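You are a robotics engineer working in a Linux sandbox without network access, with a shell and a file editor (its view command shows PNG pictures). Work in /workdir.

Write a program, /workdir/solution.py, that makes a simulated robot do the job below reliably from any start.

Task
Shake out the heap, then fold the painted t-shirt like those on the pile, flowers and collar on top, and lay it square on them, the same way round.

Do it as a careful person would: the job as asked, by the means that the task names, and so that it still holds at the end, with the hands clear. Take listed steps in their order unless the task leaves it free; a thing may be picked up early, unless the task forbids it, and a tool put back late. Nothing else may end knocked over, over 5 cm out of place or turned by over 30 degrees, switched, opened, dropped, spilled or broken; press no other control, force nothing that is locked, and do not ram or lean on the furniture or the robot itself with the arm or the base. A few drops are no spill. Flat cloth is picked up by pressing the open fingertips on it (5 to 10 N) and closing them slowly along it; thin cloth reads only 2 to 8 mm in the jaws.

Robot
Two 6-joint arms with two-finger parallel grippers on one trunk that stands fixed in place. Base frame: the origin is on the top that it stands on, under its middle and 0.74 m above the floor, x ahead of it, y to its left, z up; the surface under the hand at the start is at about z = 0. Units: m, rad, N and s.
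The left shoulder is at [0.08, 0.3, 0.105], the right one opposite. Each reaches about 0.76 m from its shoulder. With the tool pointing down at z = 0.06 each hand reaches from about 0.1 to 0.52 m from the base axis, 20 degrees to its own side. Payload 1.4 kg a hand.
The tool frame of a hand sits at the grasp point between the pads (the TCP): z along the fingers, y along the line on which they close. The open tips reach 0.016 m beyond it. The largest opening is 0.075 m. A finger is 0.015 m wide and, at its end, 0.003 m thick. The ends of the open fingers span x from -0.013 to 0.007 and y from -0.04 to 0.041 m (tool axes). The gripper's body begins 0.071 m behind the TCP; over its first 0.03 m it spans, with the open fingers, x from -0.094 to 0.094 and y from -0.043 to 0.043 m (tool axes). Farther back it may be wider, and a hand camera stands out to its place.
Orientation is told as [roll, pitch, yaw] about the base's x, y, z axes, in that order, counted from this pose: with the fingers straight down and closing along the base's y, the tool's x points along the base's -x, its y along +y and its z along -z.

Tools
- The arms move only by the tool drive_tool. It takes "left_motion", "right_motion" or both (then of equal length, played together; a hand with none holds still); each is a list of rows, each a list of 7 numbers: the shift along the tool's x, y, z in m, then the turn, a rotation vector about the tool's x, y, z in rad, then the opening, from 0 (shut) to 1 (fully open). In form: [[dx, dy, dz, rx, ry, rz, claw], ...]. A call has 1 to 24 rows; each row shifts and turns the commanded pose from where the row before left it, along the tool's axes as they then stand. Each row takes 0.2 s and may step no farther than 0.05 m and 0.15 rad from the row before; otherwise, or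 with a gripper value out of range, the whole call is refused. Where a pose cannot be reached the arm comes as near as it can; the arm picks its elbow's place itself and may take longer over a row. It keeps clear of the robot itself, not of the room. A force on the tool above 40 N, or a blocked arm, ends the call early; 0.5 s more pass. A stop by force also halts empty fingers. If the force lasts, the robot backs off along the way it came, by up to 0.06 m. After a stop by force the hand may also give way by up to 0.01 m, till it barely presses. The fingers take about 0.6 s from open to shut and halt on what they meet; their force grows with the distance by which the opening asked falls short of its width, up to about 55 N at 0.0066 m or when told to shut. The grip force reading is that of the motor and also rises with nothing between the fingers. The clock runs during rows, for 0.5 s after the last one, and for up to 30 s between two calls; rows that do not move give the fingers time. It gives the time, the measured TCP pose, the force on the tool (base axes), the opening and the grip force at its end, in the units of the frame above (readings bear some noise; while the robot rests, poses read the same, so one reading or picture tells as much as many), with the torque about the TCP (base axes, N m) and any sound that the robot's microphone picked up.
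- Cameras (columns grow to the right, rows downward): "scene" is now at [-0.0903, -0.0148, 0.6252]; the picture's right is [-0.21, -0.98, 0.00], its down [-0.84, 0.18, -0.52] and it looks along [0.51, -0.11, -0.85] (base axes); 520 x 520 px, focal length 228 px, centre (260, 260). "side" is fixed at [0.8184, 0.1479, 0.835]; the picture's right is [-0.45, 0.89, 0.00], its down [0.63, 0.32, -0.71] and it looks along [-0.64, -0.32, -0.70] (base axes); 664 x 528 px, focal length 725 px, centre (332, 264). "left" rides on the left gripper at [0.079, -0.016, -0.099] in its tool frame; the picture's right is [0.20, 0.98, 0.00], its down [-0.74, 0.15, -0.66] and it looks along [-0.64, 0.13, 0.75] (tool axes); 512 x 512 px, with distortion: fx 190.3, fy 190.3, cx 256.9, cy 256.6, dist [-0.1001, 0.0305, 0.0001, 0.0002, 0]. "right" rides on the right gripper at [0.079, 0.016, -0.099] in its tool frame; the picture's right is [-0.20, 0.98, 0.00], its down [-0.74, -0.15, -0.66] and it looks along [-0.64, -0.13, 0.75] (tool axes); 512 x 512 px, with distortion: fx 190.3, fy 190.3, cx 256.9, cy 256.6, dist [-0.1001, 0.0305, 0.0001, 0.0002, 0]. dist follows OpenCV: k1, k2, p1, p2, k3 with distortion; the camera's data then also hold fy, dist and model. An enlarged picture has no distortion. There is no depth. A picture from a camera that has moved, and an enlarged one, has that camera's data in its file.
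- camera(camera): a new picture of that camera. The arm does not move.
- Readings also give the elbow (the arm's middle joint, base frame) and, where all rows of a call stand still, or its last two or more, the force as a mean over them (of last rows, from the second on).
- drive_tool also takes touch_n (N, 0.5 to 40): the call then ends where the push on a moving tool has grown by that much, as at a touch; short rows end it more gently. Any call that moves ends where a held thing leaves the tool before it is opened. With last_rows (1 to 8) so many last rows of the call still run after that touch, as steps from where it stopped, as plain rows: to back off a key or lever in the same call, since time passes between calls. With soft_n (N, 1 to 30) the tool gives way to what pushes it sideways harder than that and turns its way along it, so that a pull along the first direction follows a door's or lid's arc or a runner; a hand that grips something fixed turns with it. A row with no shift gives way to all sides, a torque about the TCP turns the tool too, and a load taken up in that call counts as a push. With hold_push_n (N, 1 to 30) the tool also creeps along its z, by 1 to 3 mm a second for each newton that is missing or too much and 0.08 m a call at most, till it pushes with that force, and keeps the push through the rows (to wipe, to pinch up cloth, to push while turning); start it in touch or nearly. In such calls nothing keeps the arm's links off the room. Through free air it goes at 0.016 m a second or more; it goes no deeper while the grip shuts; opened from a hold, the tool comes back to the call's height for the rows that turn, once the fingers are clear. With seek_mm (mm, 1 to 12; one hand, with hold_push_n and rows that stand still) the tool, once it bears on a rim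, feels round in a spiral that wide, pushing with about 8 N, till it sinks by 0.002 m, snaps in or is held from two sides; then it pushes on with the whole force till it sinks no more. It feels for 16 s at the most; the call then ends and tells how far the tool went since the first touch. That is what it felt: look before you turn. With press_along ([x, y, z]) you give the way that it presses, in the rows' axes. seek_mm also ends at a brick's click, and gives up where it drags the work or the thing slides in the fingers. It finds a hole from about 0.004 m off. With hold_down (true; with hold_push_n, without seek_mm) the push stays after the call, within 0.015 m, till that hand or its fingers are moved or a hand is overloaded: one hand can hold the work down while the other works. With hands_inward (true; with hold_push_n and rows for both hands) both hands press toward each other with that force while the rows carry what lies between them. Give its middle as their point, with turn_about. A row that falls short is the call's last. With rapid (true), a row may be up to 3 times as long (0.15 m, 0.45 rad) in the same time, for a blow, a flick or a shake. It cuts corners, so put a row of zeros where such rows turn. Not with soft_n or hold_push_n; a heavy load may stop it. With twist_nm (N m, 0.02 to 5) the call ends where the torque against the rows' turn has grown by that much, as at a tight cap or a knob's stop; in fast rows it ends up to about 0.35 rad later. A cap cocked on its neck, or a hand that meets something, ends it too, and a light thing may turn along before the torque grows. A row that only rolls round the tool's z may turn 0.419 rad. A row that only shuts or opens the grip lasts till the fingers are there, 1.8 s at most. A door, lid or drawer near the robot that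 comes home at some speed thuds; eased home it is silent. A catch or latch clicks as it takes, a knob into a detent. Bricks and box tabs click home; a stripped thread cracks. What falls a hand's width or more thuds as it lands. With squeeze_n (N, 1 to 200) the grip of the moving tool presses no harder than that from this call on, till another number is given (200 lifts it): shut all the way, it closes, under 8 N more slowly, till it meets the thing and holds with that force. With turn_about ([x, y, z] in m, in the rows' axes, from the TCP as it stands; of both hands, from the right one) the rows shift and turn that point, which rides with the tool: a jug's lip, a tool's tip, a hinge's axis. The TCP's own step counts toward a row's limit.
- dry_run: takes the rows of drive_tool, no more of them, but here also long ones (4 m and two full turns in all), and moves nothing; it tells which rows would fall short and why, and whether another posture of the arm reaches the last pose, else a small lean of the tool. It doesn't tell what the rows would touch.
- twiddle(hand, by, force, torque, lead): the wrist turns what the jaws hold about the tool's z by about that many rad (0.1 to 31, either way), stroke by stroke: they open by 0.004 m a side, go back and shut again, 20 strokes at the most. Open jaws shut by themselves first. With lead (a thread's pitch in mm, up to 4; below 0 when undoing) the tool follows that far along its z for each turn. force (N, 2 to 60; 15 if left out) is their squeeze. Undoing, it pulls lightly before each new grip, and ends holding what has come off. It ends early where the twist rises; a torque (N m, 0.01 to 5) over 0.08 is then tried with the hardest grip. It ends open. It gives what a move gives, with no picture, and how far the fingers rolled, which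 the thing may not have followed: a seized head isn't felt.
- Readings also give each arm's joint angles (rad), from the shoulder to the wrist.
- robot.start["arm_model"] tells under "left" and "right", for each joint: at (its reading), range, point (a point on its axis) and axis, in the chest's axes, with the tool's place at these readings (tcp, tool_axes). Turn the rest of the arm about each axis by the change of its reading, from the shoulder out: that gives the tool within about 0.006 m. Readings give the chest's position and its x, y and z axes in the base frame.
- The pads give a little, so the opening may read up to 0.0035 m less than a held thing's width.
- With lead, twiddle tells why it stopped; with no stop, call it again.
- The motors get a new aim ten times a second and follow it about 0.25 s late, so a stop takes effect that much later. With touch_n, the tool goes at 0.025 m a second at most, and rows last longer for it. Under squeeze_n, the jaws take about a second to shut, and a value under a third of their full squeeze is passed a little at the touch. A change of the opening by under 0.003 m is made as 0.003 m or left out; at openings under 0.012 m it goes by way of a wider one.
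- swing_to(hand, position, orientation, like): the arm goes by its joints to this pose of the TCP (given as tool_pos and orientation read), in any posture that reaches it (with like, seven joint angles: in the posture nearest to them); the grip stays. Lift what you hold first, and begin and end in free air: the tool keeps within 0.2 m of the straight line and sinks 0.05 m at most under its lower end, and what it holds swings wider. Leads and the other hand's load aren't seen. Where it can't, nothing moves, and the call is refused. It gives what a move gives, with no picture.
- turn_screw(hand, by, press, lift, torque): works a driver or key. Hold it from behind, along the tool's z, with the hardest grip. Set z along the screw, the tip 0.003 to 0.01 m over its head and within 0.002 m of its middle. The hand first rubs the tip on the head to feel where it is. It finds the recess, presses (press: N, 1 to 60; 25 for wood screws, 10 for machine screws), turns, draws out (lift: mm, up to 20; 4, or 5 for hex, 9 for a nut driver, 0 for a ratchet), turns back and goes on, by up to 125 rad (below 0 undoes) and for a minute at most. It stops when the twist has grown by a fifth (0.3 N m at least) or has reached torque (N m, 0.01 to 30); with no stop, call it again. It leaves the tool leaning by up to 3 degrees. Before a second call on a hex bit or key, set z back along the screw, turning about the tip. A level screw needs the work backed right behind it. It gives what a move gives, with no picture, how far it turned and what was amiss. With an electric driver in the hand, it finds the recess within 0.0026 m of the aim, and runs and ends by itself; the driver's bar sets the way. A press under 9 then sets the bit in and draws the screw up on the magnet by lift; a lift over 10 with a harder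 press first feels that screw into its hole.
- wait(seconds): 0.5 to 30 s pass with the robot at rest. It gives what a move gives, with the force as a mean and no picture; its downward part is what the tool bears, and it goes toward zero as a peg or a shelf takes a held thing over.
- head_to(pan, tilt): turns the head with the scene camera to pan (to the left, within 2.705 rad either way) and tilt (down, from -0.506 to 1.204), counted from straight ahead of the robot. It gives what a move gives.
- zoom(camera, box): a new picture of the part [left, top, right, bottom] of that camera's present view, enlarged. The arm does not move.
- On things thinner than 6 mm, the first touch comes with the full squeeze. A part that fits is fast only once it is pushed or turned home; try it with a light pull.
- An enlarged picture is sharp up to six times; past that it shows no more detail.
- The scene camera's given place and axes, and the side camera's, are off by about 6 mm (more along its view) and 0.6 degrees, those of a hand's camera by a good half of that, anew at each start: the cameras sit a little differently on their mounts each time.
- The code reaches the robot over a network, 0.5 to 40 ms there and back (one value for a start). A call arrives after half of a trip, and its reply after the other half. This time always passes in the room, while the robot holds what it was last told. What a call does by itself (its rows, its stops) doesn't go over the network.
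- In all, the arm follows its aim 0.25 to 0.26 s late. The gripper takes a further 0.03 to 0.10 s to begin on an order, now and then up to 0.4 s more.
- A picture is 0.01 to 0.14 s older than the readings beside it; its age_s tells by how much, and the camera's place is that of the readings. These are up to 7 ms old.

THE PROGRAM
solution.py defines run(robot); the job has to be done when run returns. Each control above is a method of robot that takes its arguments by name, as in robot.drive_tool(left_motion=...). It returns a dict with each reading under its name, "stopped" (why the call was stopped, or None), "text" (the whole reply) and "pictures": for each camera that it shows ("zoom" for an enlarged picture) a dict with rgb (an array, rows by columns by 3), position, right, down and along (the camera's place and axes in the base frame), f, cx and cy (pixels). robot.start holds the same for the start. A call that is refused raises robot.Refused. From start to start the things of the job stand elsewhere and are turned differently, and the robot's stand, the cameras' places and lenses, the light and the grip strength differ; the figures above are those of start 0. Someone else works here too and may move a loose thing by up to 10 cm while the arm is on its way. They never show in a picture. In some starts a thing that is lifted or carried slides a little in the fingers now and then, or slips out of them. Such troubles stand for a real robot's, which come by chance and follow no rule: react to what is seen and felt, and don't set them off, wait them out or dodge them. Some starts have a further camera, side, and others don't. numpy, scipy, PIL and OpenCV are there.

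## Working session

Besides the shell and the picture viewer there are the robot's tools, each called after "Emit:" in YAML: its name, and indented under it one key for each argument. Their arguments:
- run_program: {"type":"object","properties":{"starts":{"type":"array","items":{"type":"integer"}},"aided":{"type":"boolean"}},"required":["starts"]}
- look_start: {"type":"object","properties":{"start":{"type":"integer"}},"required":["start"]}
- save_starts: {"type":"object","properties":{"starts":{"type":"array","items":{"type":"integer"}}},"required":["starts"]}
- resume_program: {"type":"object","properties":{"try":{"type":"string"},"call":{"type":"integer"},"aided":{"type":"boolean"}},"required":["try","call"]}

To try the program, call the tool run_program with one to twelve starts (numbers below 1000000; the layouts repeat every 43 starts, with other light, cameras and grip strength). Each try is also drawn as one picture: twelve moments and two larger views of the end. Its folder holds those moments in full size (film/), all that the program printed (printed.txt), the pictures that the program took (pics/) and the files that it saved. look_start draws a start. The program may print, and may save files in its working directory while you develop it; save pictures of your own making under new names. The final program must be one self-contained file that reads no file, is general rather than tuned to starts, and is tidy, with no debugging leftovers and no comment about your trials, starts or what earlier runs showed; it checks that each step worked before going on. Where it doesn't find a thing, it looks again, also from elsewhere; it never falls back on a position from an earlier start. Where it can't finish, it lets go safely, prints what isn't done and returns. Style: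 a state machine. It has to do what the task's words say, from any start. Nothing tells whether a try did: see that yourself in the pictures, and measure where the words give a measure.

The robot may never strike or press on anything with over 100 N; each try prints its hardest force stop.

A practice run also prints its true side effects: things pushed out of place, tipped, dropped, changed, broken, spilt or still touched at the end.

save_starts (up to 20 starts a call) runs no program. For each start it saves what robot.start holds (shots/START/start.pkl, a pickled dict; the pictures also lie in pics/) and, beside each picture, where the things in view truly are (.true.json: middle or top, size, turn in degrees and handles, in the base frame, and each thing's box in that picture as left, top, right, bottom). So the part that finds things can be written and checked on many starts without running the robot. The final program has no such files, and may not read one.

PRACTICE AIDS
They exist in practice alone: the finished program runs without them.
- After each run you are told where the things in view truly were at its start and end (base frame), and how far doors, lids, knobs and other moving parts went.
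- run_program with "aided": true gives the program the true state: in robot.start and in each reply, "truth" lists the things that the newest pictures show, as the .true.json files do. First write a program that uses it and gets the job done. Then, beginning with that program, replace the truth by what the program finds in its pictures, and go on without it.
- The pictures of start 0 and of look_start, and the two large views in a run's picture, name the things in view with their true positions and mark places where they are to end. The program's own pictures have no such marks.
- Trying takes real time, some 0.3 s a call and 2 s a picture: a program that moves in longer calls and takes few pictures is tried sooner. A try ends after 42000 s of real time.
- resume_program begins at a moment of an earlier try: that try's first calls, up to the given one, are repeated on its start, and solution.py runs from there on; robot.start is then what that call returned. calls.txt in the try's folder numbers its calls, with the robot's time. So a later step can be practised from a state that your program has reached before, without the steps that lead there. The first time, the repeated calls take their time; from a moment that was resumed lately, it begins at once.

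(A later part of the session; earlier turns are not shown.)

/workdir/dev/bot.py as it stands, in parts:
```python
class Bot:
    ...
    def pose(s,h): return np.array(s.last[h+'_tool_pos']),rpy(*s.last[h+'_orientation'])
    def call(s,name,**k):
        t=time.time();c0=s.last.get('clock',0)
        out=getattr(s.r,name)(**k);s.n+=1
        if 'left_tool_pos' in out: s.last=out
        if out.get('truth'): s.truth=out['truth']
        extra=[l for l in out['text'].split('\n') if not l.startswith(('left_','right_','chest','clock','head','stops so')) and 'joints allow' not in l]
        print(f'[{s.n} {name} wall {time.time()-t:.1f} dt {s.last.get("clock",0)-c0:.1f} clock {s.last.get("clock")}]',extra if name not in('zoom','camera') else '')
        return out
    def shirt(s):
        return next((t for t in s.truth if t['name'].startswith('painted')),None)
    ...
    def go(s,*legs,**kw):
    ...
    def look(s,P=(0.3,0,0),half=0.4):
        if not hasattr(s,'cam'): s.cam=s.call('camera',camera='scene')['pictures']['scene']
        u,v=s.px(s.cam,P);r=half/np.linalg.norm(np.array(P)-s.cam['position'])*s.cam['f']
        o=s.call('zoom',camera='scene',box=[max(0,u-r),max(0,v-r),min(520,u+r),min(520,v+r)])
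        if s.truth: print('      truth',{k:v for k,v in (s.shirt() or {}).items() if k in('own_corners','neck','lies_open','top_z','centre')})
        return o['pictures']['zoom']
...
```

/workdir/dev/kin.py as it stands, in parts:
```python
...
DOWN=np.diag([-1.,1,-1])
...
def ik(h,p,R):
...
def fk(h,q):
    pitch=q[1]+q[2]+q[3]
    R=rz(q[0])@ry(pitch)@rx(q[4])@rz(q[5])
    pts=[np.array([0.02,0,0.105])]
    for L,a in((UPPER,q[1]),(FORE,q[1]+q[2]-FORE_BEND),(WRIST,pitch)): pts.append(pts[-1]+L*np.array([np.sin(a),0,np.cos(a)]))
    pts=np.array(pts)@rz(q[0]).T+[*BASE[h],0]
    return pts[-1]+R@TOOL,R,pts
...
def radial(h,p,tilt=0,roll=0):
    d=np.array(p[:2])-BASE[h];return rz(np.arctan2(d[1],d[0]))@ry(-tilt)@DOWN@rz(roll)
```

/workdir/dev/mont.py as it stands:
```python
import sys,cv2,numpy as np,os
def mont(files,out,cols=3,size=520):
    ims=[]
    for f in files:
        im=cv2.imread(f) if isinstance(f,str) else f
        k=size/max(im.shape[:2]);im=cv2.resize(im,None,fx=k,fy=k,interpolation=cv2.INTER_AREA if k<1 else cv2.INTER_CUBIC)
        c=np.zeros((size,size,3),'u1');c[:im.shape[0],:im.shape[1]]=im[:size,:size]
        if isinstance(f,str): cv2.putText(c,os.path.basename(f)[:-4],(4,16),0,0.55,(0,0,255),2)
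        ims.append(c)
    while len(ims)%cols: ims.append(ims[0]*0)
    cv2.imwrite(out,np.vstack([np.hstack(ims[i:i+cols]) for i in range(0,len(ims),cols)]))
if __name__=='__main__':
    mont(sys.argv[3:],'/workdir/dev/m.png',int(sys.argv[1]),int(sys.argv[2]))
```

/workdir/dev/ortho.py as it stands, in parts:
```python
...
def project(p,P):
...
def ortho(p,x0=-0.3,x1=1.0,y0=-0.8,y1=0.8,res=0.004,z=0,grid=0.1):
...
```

View /workdir/dev/m.png

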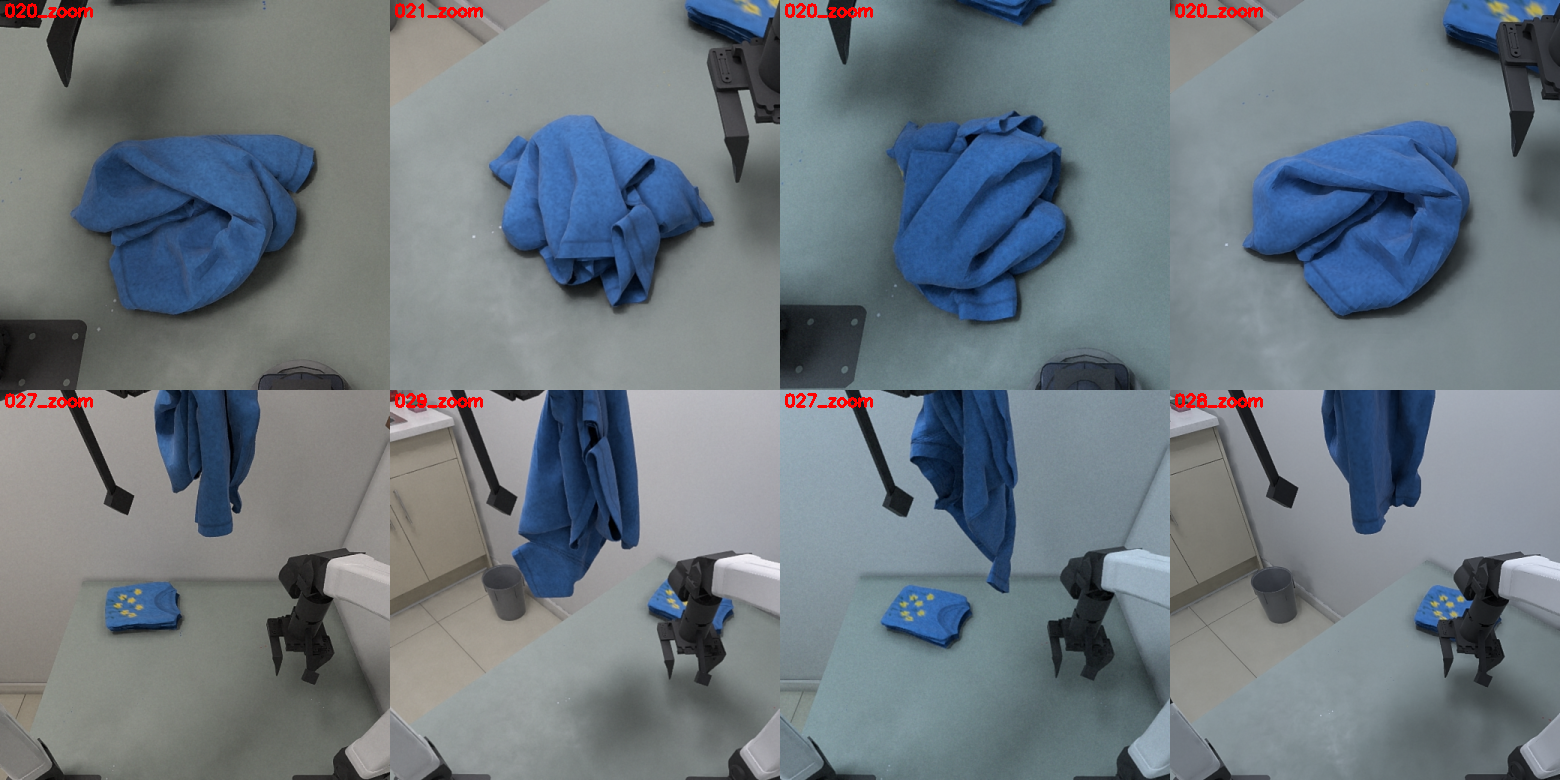

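```bash
cd /workdir && python3 - <<'EOF'
s=open('dev/bot.py').read()
s="""import builtins,os,re
_log=open('log.txt','w',buffering=1)
def print(*a,**k): builtins.print(*a,file=_log,**k)
START=int(re.findall(r'start(\\d+)',os.getcwd())[-1])
"""+s
open('dev/bot.py','w').write(s)
EOF
cat dev/kin.py dev/bot.py > solution.py; cat >> solution.py <<'EOF'
def run(robot):
    b=Bot(robot)
    L,Rr='left','right'
    data={'truth':robot.start['truth'],'cal':[]}
    park={L:([0.17,0.36,0.11],radial(L,[0.17,0.36]),0),Rr:([0.19,-0.31,0.11],DOWN,0)}
    b.go(park)
    b.call('head_to',pan=0.0,tilt=0.95)
    b.cam=data['scene']=b.call('camera',camera='scene')['pictures']['scene']
    data['park']=b.last
    data['wide']=b.look([0.3,0,0],0.5)
    pile=[t for t in b.truth if t['name'].startswith('folded')][0]['centre']
    data['pile']=b.look(pile,0.19)
    data['heap']=b.look(b.shirt()['centre'],0.19)
    data['plates']=[b.look([0.06,y,0],0.14) for y in(0.3,-0.3)]
    for h,sg in((L,1),(Rr,-1)):
        for x,y,z,roll in((0.22,0.2,0.11,0),(0.38,0.2,0.11,0),(0.45,-0.05,0.11,0),(0.22,-0.15,0.11,0),(0.3,0,0.11,0),(0.3,0,0.11,1.2),(0.3,0,0.11,-1.2)):
            p=np.array([x,y*sg,z])
            b.go({h:(p,radial(h,p,0,roll),0)},{h:(None,None,None),'n':2})
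            P,R=b.pose(h)
            pic=b.look(P,0.075)
            data['cal'].append((h,P,R,pic,b.call('camera',camera=h)['pictures'][h]))
        b.go({h:park[h]})
    pickle.dump(data,open('data.pkl','wb'))
EOF
```

```text
(no output)
```

Emit:
run_program:
  starts: [0,2,7,9,11,13,17,21]
  aided: true

```text
start 0: the program ran to its end; ended at 44 s after 52 calls; force stops 0; side effects: none; picture: runs/006_start0/film.png
truly, at the start (base frame, m): painted t-shirt middle [0.298, -0.049, 0.028], its own corners (two of the hem, then the upper outer ends) [[0.298, 0.017, 0.002], [0.222, -0.035, 0.002], [0.205, -0.071, 0.001], [0.365, 0.016, 0.001]], the middle of its top edge [0.305, -0.15, 0.002], 20% lying open; folded blue t-shirt middle [0.589, -0.306, 0.031], turned 146.0 degrees; folded blue t-shirt middle [0.591, -0.314, 0.01], turned 143.0 degrees
truly, at the end (base frame, m): painted t-shirt middle [0.298, -0.049, 0.028], its own corners (two of the hem, then the upper outer ends) [[0.298, 0.017, 0.002], [0.222, -0.035, 0.002], [0.205, -0.071, 0.001], [0.365, 0.016, 0.001]], the middle of its top edge [0.305, -0.15, 0.002], 20% lying open; folded blue t-shirt middle [0.589, -0.306, 0.031], turned 146.0 degrees; folded blue t-shirt middle [0.591, -0.314, 0.01], turned 143.0 degrees

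start 2: the program ran to its end; ended at 42 s after 52 calls; force stops 0; side effects: none; picture: runs/006_start2/film.png
truly, at the start (base frame, m): painted t-shirt middle [0.194, 0.111, 0.028], its own corners (two of the hem, then the upper outer ends) [[0.149, 0.063, 0.002], [0.24, 0.049, 0.002], [0.278, 0.064, 0.001], [0.101, 0.109, 0.001]], the middle of its top edge [0.258, 0.19, 0.002], 20% lying open; folded blue t-shirt middle [0.542, 0.139, 0.031], turned 162.0 degrees; folded blue t-shirt middle [0.546, 0.131, 0.01], turned 159.0 degrees; pink painted ornament middle [0.412, -0.405, 0.56], turned -110.0 degrees
truly, at the end (base frame, m): painted t-shirt middle [0.194, 0.111, 0.028], its own corners (two of the hem, then the upper outer ends) [[0.149, 0.063, 0.002], [0.24, 0.049, 0.002], [0.278, 0.064, 0.001], [0.101, 0.109, 0.001]], the middle of its top edge [0.258, 0.19, 0.002], 20% lying open; folded blue t-shirt middle [0.542, 0.139, 0.031], turned 162.0 degrees; folded blue t-shirt middle [0.546, 0.131, 0.01], turned 159.0 degrees

start 7: the program ran to its end; ended at 44 s after 52 calls; force stops 0; side effects: none; picture: runs/006_start7/film.png
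truly, at the start (base frame, m): painted t-shirt middle [0.254, -0.009, 0.027], its own corners (two of the hem, then the upper outer ends) [[0.245, -0.003, 0.001], [0.27, -0.056, 0.001], [0.286, -0.092, 0.002], [0.216, 0.075, 0.001]], the middle of its top edge [0.234, -0.114, 0.003], 24% lying open; folded blue t-shirt middle [0.487, -0.223, 0.031], turned 110.0 degrees; folded blue t-shirt middle [0.484, -0.231, 0.01], turned 108.0 degrees
truly, at the end (base frame, m): painted t-shirt middle [0.254, -0.009, 0.027], its own corners (two of the hem, then the upper outer ends) [[0.245, -0.003, 0.001], [0.27, -0.056, 0.001], [0.286, -0.092, 0.002], [0.216, 0.075, 0.001]], the middle of its top edge [0.234, -0.114, 0.003], 24% lying open; folded blue t-shirt middle [0.487, -0.223, 0.031], turned 110.0 degrees; folded blue t-shirt middle [0.484, -0.231, 0.01], turned 108.0 degrees

start 9: the program ran to its end; ended at 42 s after 52 calls; force stops 0; side effects: none; picture: runs/006_start9/film.png
truly, at the start (base frame, m): painted t-shirt middle [0.186, 0.112, 0.027], its own corners (two of the hem, then the upper outer ends) [[0.179, 0.104, 0.001], [0.234, 0.123, 0.001], [0.273, 0.135, 0.002], [0.099, 0.084, 0.001]], the middle of its top edge [0.289, 0.08, 0.003], 24% lying open; folded blue t-shirt middle [0.496, 0.227, 0.031], turned 166.0 degrees; folded blue t-shirt middle [0.5, 0.221, 0.01], turned 164.0 degrees
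truly, at the end (base frame, m): painted t-shirt middle [0.186, 0.112, 0.027], its own corners (two of the hem, then the upper outer ends) [[0.179, 0.104, 0.001], [0.234, 0.123, 0.001], [0.273, 0.135, 0.002], [0.099, 0.084, 0.001]], the middle of its top edge [0.289, 0.08, 0.003], 24% lying open; folded blue t-shirt middle [0.496, 0.227, 0.031], turned 166.0 degrees; folded blue t-shirt middle [0.5, 0.221, 0.01], turned 164.0 degrees

start 11: the program ran to its end; ended at 43 s after 52 calls; force stops 0; side effects: none; picture: runs/006_start11/film.png
truly, at the start (base frame, m): painted t-shirt middle [0.187, 0.146, 0.027], its own corners (two of the hem, then the upper outer ends) [[0.182, 0.136, 0.001], [0.231, 0.168, 0.001], [0.266, 0.188, 0.002], [0.108, 0.098, 0.001]], the middle of its top edge [0.294, 0.139, 0.003], 24% lying open; folded blue t-shirt middle [0.38, 0.403, 0.031], turned -131.0 degrees; folded blue t-shirt middle [0.388, 0.404, 0.01], turned -134.0 degrees
truly, at the end (base frame, m): painted t-shirt middle [0.187, 0.146, 0.027], its own corners (two of the hem, then the upper outer ends) [[0.182, 0.136, 0.001], [0.231, 0.168, 0.001], [0.266, 0.188, 0.002], [0.108, 0.098, 0.001]], the middle of its top edge [0.294, 0.139, 0.003], 24% lying open; folded blue t-shirt middle [0.38, 0.403, 0.031], turned -131.0 degrees; folded blue t-shirt middle [0.388, 0.404, 0.01], turned -134.0 degrees

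start 13: the program ran to its end; ended at 44 s after 52 calls; force stops 0; side effects: none; picture: runs/006_start13/film.png
truly, at the start (base frame, m): painted t-shirt middle [0.14, 0.08, 0.028], its own corners (two of the hem, then the upper outer ends) [[0.201, 0.058, 0.002], [0.179, 0.147, 0.002], [0.15, 0.176, 0.001], [0.178, -0.005, 0.001]], the middle of its top edge [0.042, 0.108, 0.002], 20% lying open; folded blue t-shirt middle [0.378, 0.366, 0.031], turned -151.0 degrees; folded blue t-shirt middle [0.386, 0.364, 0.01], turned -153.0 degrees
truly, at the end (base frame, m): painted t-shirt middle [0.14, 0.08, 0.028], its own corners (two of the hem, then the upper outer ends) [[0.201, 0.058, 0.002], [0.179, 0.147, 0.002], [0.15, 0.176, 0.001], [0.178, -0.005, 0.001]], the middle of its top edge [0.042, 0.108, 0.002], 20% lying open; folded blue t-shirt middle [0.378, 0.366, 0.031], turned -151.0 degrees; folded blue t-shirt middle [0.386, 0.364, 0.01], turned -153.0 degrees

start 17: the program ran to its end; ended at 43 s after 52 calls; force stops 0; side effects: none; picture: runs/006_start17/film.png
truly, at the start (base frame, m): painted t-shirt middle [0.187, -0.034, 0.028], its own corners (two of the hem, then the upper outer ends) [[0.171, -0.098, 0.002], [0.257, -0.067, 0.002], [0.283, -0.036, 0.001], [0.106, -0.08, 0.001]], the middle of its top edge [0.206, 0.066, 0.002], 20% lying open; folded blue t-shirt middle [0.49, -0.306, 0.031], turned 134.0 degrees; folded blue t-shirt middle [0.49, -0.314, 0.01], turned 131.0 degrees
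truly, at the end (base frame, m): painted t-shirt middle [0.187, -0.034, 0.028], its own corners (two of the hem, then the upper outer ends) [[0.171, -0.098, 0.002], [0.257, -0.067, 0.002], [0.283, -0.036, 0.001], [0.106, -0.08, 0.001]], the middle of its top edge [0.206, 0.066, 0.002], 20% lying open; folded blue t-shirt middle [0.49, -0.306, 0.031], turned 134.0 degrees; folded blue t-shirt middle [0.49, -0.314, 0.01], turned 131.0 degrees

start 21: the program ran to its end; ended at 43 s after 52 calls; force stops 0; side effects: none; picture: runs/006_start21/film.png
truly, at the start (base frame, m): painted t-shirt middle [0.194, 0.111, 0.028], its own corners (two of the hem, then the upper outer ends) [[0.147, 0.065, 0.002], [0.237, 0.048, 0.002], [0.276, 0.061, 0.001], [0.1, 0.112, 0.001]], the middle of its top edge [0.26, 0.188, 0.002], 20% lying open; folded blue t-shirt middle [0.613, 0.212, 0.031], turned -176.0 degrees; folded blue t-shirt middle [0.619, 0.207, 0.01], turned -178.0 degrees
truly, at the end (base frame, m): painted t-shirt middle [0.194, 0.111, 0.028], its own corners (two of the hem, then the upper outer ends) [[0.147, 0.065, 0.002], [0.237, 0.048, 0.002], [0.276, 0.061, 0.001], [0.1, 0.112, 0.001]], the middle of its top edge [0.26, 0.188, 0.002], 20% lying open
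```

```bash
cd /workdir; grep -E "stopped|leant|reach" runs/006_start*/log.txt | cut -c1-230; cat > dev/t2.py <<'EOF'
from kin import *
from mont import mont
from ortho import *
ims=[];tips=[]
for s in (0,2,7,9,11,13,17,21):
    d=pickle.load(open(f'../runs/006_start{s}/data.pkl','rb'))
    ims.append(ortho(d['scene'],res=0.004))
mont(ims,'m.png',4,400)
for s in (0,2):
    d=pickle.load(open(f'../runs/006_start{s}/data.pkl','rb'))
    for h,P,R,pic,w in [d['cal'][i] for i in (0,1,2,5,6,7,9,13)]:
        im=pic['rgb'][...,::-1].copy()
        for q,c in((P,(0,255,0)),(P+R@[-0.003,0,0.016],(0,0,255))):
            u,v=project(pic,q);cv2.circle(im,(int(u),int(v)),5,c,-1)
        tips.append(im[110:410,110:410])
mont(tips,'m2.png',8,200)
a=cv2.imread('m.png');b=cv2.imread('m2.png');cv2.imwrite('m.png',np.vstack([a,b]))
EOF
cd dev; python3 t2.py
```

```text
runs/006_start2/log.txt:[1 drive_tool wall 0.8 dt 1.3 clock 1.3] ['the right forearm leant on something, up to 16 N', 'stopped in row 4 (right hand): the arm was blocked; the commanded pose is now the measured one']
runs/006_start2/log.txt:[2 head_to wall 0.6 dt 1.1 clock 2.4] ['the right forearm leant on something, up to 27 N']
runs/006_start2/log.txt:[9 drive_tool wall 1.2 dt 2.3 clock 4.7] ['the right forearm leant on something, up to 5 N']
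runs/006_start2/log.txt:[12 drive_tool wall 1.0 dt 1.8 clock 6.5] ['the right forearm leant on something, up to 10 N']
runs/006_start2/log.txt:[15 drive_tool wall 1.1 dt 2.1 clock 8.6] ['the right forearm leant on something, up to 7 N']
runs/006_start2/log.txt:[21 drive_tool wall 1.0 dt 1.9 clock 12.7] ['the right forearm leant on something, up to 6 N']
runs/006_start2/log.txt:[27 drive_tool wall 2.3 dt 4.4 clock 19.8] ['the right forearm leant on something, up to 6 N']
runs/006_start2/log.txt:[30 drive_tool wall 1.3 dt 2.4 clock 22.2] ['the right forearm leant on something, up to 11 N']
runs/006_start21/log.txt:[1 drive_tool wall 0.7 dt 1.2 clock 1.2] ['the right forearm leant on something, up to 23 N', 'stopped in row 3 (right hand): the arm was blocked; the commanded pose is now the measured one']
runs/006_start21/log.txt:[2 head_to wall 0.6 dt 1.2 clock 2.4] ['the right forearm leant on something, up to 27 N']
runs/006_start21/log.txt:[9 drive_tool wall 1.0 dt 2.1 clock 4.5] ['the right forearm leant on something, up to 4 N']
runs/006_start21/log.txt:[12 drive_tool wall 0.9 dt 1.8 clock 6.3] ['the right forearm leant on something, up to 11 N']
runs/006_start21/log.txt:[15 drive_tool wall 1.1 dt 2.2 clock 8.5] ['the right forearm leant on something, up to 7 N']
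runs/006_start21/log.txt:[21 drive_tool wall 0.9 dt 1.8 clock 12.5] ['the right forearm leant on something, up to 4 N']
runs/006_start21/log.txt:[27 drive_tool wall 2.2 dt 4.4 clock 19.7] ['the right forearm leant on something, up to 5 N']
runs/006_start21/log.txt:[30 drive_tool wall 1.2 dt 2.4 clock 22.1] ['the right forearm leant on something, up to 8 N']
runs/006_start9/log.txt:[1 drive_tool wall 0.7 dt 1.3 clock 1.3] ['the right forearm leant on something, up to 14 N', 'stopped in row 4 (right hand): the arm was blocked; the commanded pose is now the measured one']
runs/006_start9/log.txt:[2 head_to wall 0.7 dt 1.3 clock 2.6] ['the right forearm leant on something, up to 17 N']
runs/006_start9/log.txt:[9 drive_tool wall 1.0 dt 2.1 clock 4.7] ['the right forearm leant on something, up to 6 N']
runs/006_start9/log.txt:[12 drive_tool wall 0.9 dt 1.7 clock 6.4] ['the right forearm leant on something, up to 9 N']
runs/006_start9/log.txt:[15 drive_tool wall 1.1 dt 2.2 clock 8.6] ['the right forearm leant on something, up to 7 N']
runs/006_start9/log.txt:[27 drive_tool wall 2.2 dt 4.4 clock 19.6] ['the right forearm leant on something, up to 4 N']
runs/006_start9/log.txt:[30 drive_tool wall 1.3 dt 2.3 clock 21.9] ['the right forearm leant on something, up to 9 N']
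```

View /workdir/dev/m.png

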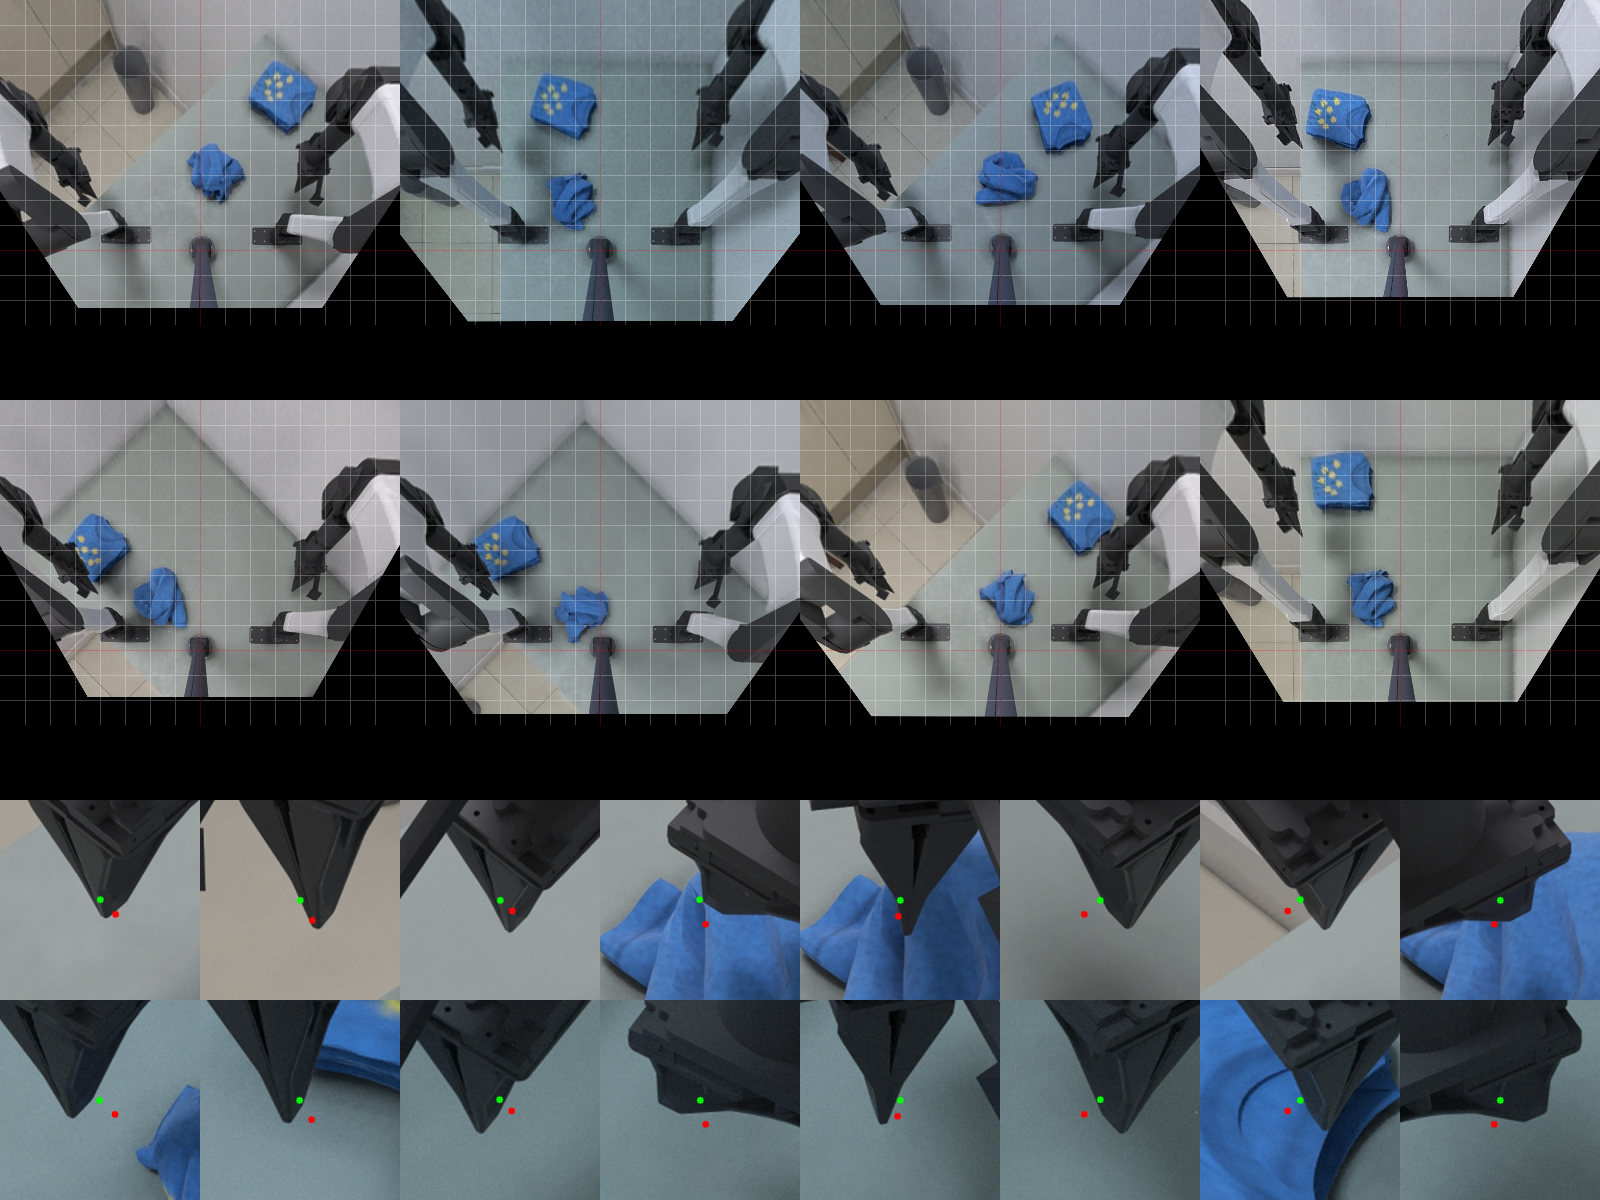

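```bash
cd /workdir/dev; cat > t3.py <<'EOF'
from kin import *
from ortho import project
from scipy.optimize import least_squares
TIP=np.array([-0.003,0,0.016])
def find_tip(pic,P,R):
    tip=P+R@TIP
    a=np.array(project(pic,tip));b=np.array(project(pic,tip-R[:,2]*0.05))
    k=pic['f']/np.linalg.norm(tip-pic['position'])
    d=(a-b)/np.linalg.norm(a-b)
    if np.linalg.norm(a-b)<0.02*k: return None
    im=cv2.GaussianBlur(pic['rgb'],(0,0),1.2).astype(float)
    v=im.max(2);dark=v<0.55*np.percentile(v,85)
    dark&=(im[...,2]-im[...,0])/(im[...,2]+im[...,0]+10)<0.28
    dark=cv2.morphologyEx(dark.astype('u1'),cv2.MORPH_OPEN,np.ones((5,5)))
    n,lab,st,_=cv2.connectedComponentsWithStats(dark)
    ys,xs=np.nonzero(lab==1+np.argmax(st[1:,4]));q=np.c_[xs,ys]-a
    al=q@d;ac=q@[-d[1],d[0]]
    m=(np.abs(ac)<0.035*k)&(np.abs(al)<0.04*k)
    if not m.any(): return None
    top=al[m].max();e=m&(al>top-0.0015*k);w=m&(al>top-0.01*k)
    if np.ptp(ac[w])>0.02*k: return None
    return a+d*top+np.array([-d[1],d[0]])*ac[e].mean()
if __name__=='__main__':
  for s in (0,7,11,13,17,2,9,21):
    d=pickle.load(open(f'../runs/006_start{s}/data.pkl','rb'))
    obs=[]
    for h,P,R,pic,w in d['cal']:
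        uv=find_tip(pic,P,R)
        if uv is not None: obs.append((h,ik(h,P,R),pic,uv))
    def res(x,prior=True):
        r=[]
        for h,q,pic,uv in obs:
            o=x[6:12] if h=='left' else x[12:18]
            p,R,_=fk(h,q+o);t=p+R@TIP
            t=Rot.from_rotvec(x[:3]).apply(t-pic['position']-x[3:6])+pic['position']
            r+=list((np.array(project(pic,t))-uv)/pic['f']*np.linalg.norm(t-pic['position'])/0.001)
        if prior: r+=list(x/np.r_[[0.01]*3,[0.006]*3,[0.01,0.015,0.02,0.04,0.04,0.04]*2])
        return np.array(r)
    x=least_squares(res,np.zeros(18)).x
    print(s,len(obs),'before',np.abs(res(x*0,0)).mean().round(1),'after',np.abs(res(x,0)).mean().round(1),np.abs(res(x,0)).max().round(1),np.degrees(x[:3]).round(1),(x[3:6]*1000).round(),np.degrees(x[6:12]).round(1),np.degrees(x[12:]).round(1))
EOF
python3 t3.py; cd ..; python3 - <<'EOF'
import sys;sys.path.insert(0,'dev')
from mont import *
mont(['shots/2/pics/000_scene.png','shots/25/pics/000_side.png','runs/006_start21/film/11_43s.png'] ,'dev/m.png',3,520)
EOF
```

```text
0 8 before 12.3 after 7.3 22.5 [-1.6 -0.3 -5.5] [ 17. -37. -16.] [ 2.8  4.2 -5.   9.8  3.4 -3.4] [  0.6  -2.1  -7.   13.4 -15.1  -6.3]
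7 6 before 10.5 after 1.4 3.6 [-0.5 -0.7  0.4] [-15.   5.   0.] [-0.5 -0.4  0.2  5.1  0.3  2.6] [-0.4  2.3 -0.3  4.2  0.7 -0.2]
11 6 before 10.6 after 0.7 1.5 [-0.  -0.3  0. ] [-18.  -3.  -1.] [-0.   1.8  0.   5.3  1.5 -0.3] [ 1.1  1.9  0.6  5.8  2.7 -0.6]
13 7 before 3.5 after 1.5 3.9 [-0.3  0.  -1.3] [3. 4. 0.] [ 1.9  0.8 -2.3  5.4  0.3 -0.1] [ 0.6 -0.3  0.4 -2.7 -2.   0.5]
17 7 before 3.7 after 1.5 4.5 [ 0.2 -0.1 -0. ] [-2.  2.  1.] [ 0.7  0.4 -1.4  1.8  2.5 -0.3] [-1.   0.4 -1.1  3.  -0.7  2. ]
2 7 before 11.0 after 2.7 7.1 [-1.2  1.8  1. ] [-21. -14. -18.] [-0.3  1.  -0.9  2.5  1.4 -0.6] [ 1.   7.6 -5.9  9.8  7.2  7.9]
9 8 before 8.4 after 1.6 5.1 [ 0.1  0.2 -0.1] [ 5. -5. -2.] [ 1.2  0.7 -1.8  3.5  2.  -1.2] [-0.2  0.3 -1.7  1.8 -2.5  0.6]
21 7 before 4.7 after 1.6 4.1 [-0.3 -0.4  0.1] [ 6.  2. -8.] [-0.2 -0.8 -1.3  2.5 -0.4  0.1] [-1.1  0.7 -2.2  3.1 -4.3  1.4]
```

View /workdir/dev/m.png

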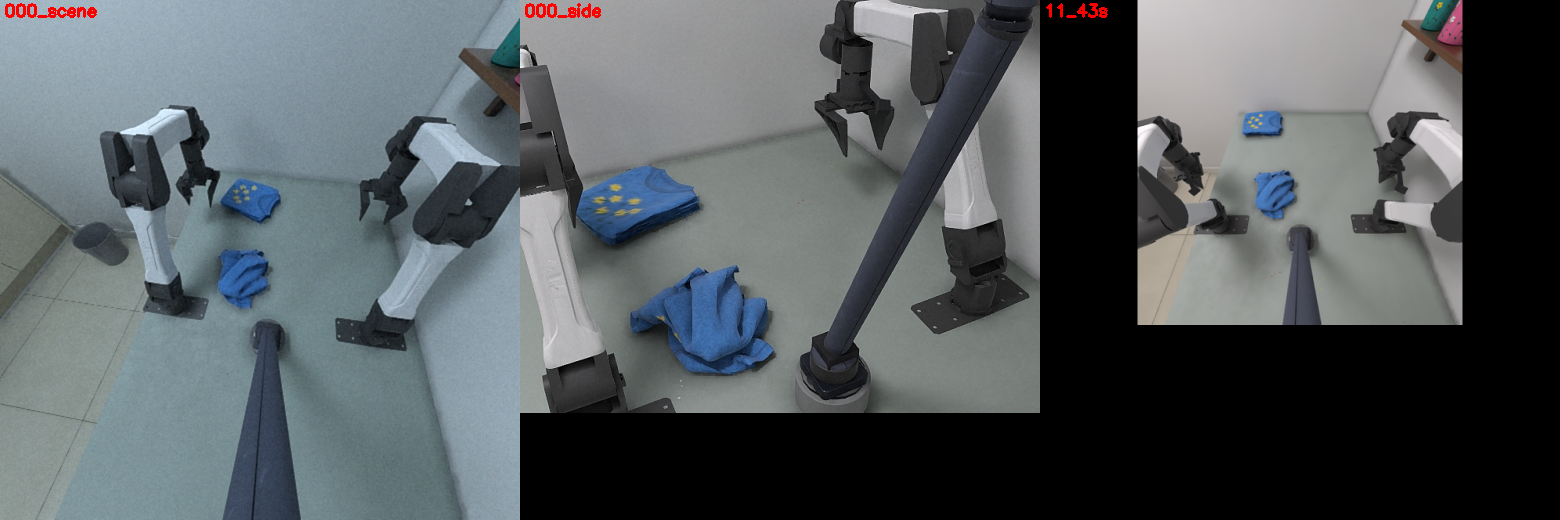

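```bash
cd /workdir; cat dev/kin.py dev/bot.py > solution.py; cat >> solution.py <<'EOF'
def run(robot):
    b=Bot(robot)
    L,Rr='left','right'
    b.go({Rr:([0.38,-0.1,0.1],None,1)},{Rr:([0.3,-0.1,0.1],None,1)})
    pics=[]
    for pan,tilt in((-0.9,0.6),(-1.6,0.7),(-2.4,0.7)):
        b.call('head_to',pan=pan,tilt=tilt)
        pics.append(b.call('camera',camera='scene')['pictures']['scene'])
    pickle.dump(pics,open('data.pkl','wb'))
EOF
cd dev; cat > t4.py <<'EOF'
from kin import *
from ortho import project
from mont import mont
ims=[]
for s in (0,7,11,13):
    d=pickle.load(open(f'../runs/006_start{s}/data.pkl','rb'))
    for i in (2,9):
        h,P,R,pic,w=d['cal'][i]
        im=cv2.resize(w['rgb'][...,::-1],None,fx=4,fy=4,interpolation=cv2.INTER_CUBIC)
        for q,c in((P,(0,255,0)),(P+R@[-0.013,0,0.016],(0,0,255)),(P+R@[0.007,0,0.016],(255,0,0))):
            u,v=project(w,q);cv2.circle(im,(int(u*4),int(v*4)),4,c,-1)
        ims.append(im[780:1180,830:1230])
mont(ims,'m.png',8,200)
EOF
python3 t4.py
```

```text
(no output)
```

Emit:
run_program:
  starts: [2,15,13]

```text
start 2: the program ran to its end; ended at 7 s after 7 calls; force stops 0; side effects: none; picture: runs/007_start2/film.png
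truly, at the start (base frame, m): painted t-shirt middle [0.194, 0.111, 0.028], its own corners (two of the hem, then the upper outer ends) [[0.149, 0.063, 0.002], [0.24, 0.049, 0.002], [0.278, 0.064, 0.001], [0.101, 0.109, 0.001]], the middle of its top edge [0.258, 0.19, 0.002], 20% lying open; folded blue t-shirt middle [0.542, 0.139, 0.031], turned 162.0 degrees; folded blue t-shirt middle [0.546, 0.131, 0.01], turned 159.0 degrees; pink painted ornament middle [0.412, -0.405, 0.56], turned -110.0 degrees
truly, at the end (base frame, m): painted t-shirt middle [0.194, 0.111, 0.028], its own corners (two of the hem, then the upper outer ends) [[0.149, 0.063, 0.002], [0.24, 0.049, 0.002], [0.278, 0.064, 0.001], [0.101, 0.109, 0.001]], the middle of its top edge [0.258, 0.19, 0.002], 20% lying open; folded blue t-shirt middle [0.542, 0.139, 0.031], turned 162.0 degrees; folded blue t-shirt middle [0.546, 0.131, 0.01], turned 159.0 degrees

start 15: the program ran to its end; ended at 7 s after 7 calls; force stops 0; side effects: none; picture: runs/007_start15/film.png
truly, at the start (base frame, m): painted t-shirt middle [0.253, -0.031, 0.028], its own corners (two of the hem, then the upper outer ends) [[0.208, -0.078, 0.002], [0.298, -0.094, 0.002], [0.336, -0.08, 0.001], [0.16, -0.031, 0.001]], the middle of its top edge [0.319, 0.047, 0.002], 20% lying open; folded blue t-shirt middle [0.512, -0.183, 0.031], turned 121.0 degrees; folded blue t-shirt middle [0.51, -0.191, 0.01], turned 118.0 degrees
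truly, at the end (base frame, m): painted t-shirt middle [0.253, -0.031, 0.028], its own corners (two of the hem, then the upper outer ends) [[0.208, -0.078, 0.002], [0.298, -0.094, 0.002], [0.336, -0.08, 0.001], [0.16, -0.031, 0.001]], the middle of its top edge [0.319, 0.047, 0.002], 20% lying open; folded blue t-shirt middle [0.512, -0.183, 0.031], turned 121.0 degrees; folded blue t-shirt middle [0.51, -0.191, 0.01], turned 118.0 degrees

start 13: the program ran to its end; ended at 7 s after 7 calls; force stops 0; side effects: none; picture: runs/007_start13/film.png
truly, at the start (base frame, m): painted t-shirt middle [0.14, 0.08, 0.028], its own corners (two of the hem, then the upper outer ends) [[0.201, 0.058, 0.002], [0.179, 0.147, 0.002], [0.15, 0.176, 0.001], [0.178, -0.005, 0.001]], the middle of its top edge [0.042, 0.108, 0.002], 20% lying open; folded blue t-shirt middle [0.378, 0.366, 0.031], turned -151.0 degrees; folded blue t-shirt middle [0.386, 0.364, 0.01], turned -153.0 degrees
truly, at the end (base frame, m): painted t-shirt middle [0.14, 0.08, 0.028], its own corners (two of the hem, then the upper outer ends) [[0.201, 0.058, 0.002], [0.179, 0.147, 0.002], [0.15, 0.176, 0.001], [0.178, -0.005, 0.001]], the middle of its top edge [0.042, 0.108, 0.002], 20% lying open; folded blue t-shirt middle [0.378, 0.366, 0.031], turned -151.0 degrees; folded blue t-shirt middle [0.386, 0.364, 0.01], turned -153.0 degrees
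```

```bash
cd /workdir/dev; cat > t5.py <<'EOF'
from kin import *
from ortho import *
from mont import mont
ims=[]
for s in (2,15,13):
    d=pickle.load(open(f'../runs/007_start{s}/data.pkl','rb'))
    ims+=[d[1]['rgb'][...,::-1].copy()]
for s in (2,15,13):
    d=pickle.load(open(f'../runs/007_start{s}/data.pkl','rb'))
    ims+=[ortho(d[0 if s==13 else 1],x0=-0.4,x1=0.9,y0=-1.0,y1=0.3,z=0.47,res=0.0025)]
mont(ims,'m2.png',3,533)
a=cv2.imread('m.png');b=cv2.imread('m2.png');cv2.imwrite('m.png',np.vstack([a[:,:1599],b]))
EOF
python3 t5.py
```

```text
(no output)
```

View /workdir/dev/m.png

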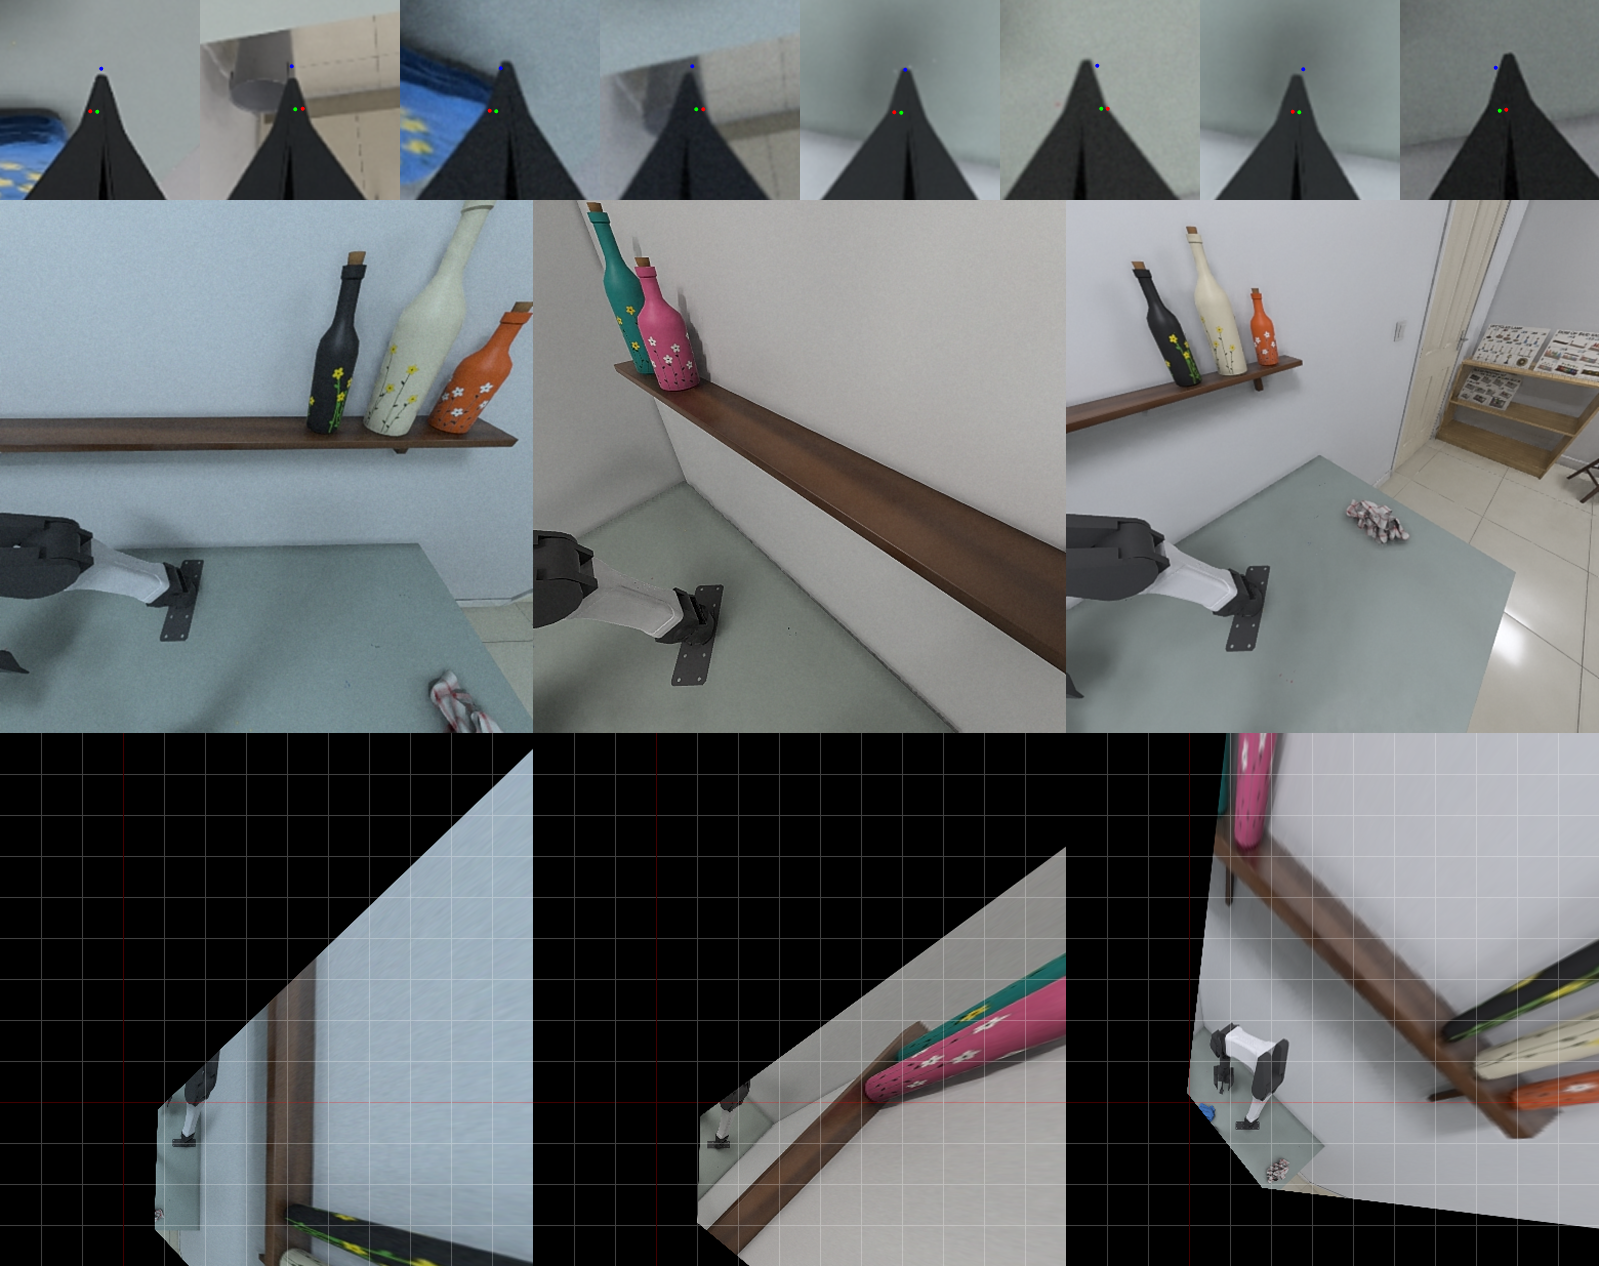

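```bash
cd /workdir/dev; cat > t6.py <<'EOF'
from kin import *
from ortho import *
from mont import mont
A=[];B=[]
for s in (0,2,7,11,14,15,20,25):
    d=pickle.load(open(f'../shots/{s}/start.pkl','rb'))
    im=ortho(d['pictures']['scene'],grid=0,res=0.008).astype('f4')
    im=cv2.GaussianBlur(im,(0,0),1)
    l=np.log(im+8)
    blue=l[...,0]-l[...,2];green=l[...,1]-(l[...,0]+l[...,2])/2
    ref=(slice(112,135),slice(78,122))
    b0,g0=np.median(blue[ref]),np.median(green[ref])
    A.append(cv2.applyColorMap(np.clip((blue-b0)*250+100,0,255).astype('u1'),cv2.COLORMAP_JET))
    B.append(cv2.applyColorMap(np.clip((green-g0)*1500+150,0,255).astype('u1'),cv2.COLORMAP_JET))
    print(s,b0,g0,np.percentile(blue-b0,99.5))
cv2.imwrite('m.png',np.vstack([np.hstack(A),np.hstack(B)]))
EOF
python3 t6.py
```

```text
0 0.04300189 0.02313304 0.870585
2 0.20410061 0.06030178 0.89437234
7 0.17423224 0.026362896 0.89668965
11 0.017331839 0.019545078 0.86905724
14 0.11755633 0.031766653 0.8751712
15 -0.0031821728 0.046261072 0.8885621
20 0.14372921 0.045597076 0.8940582
25 0.036287785 0.03224182 0.8748203
```

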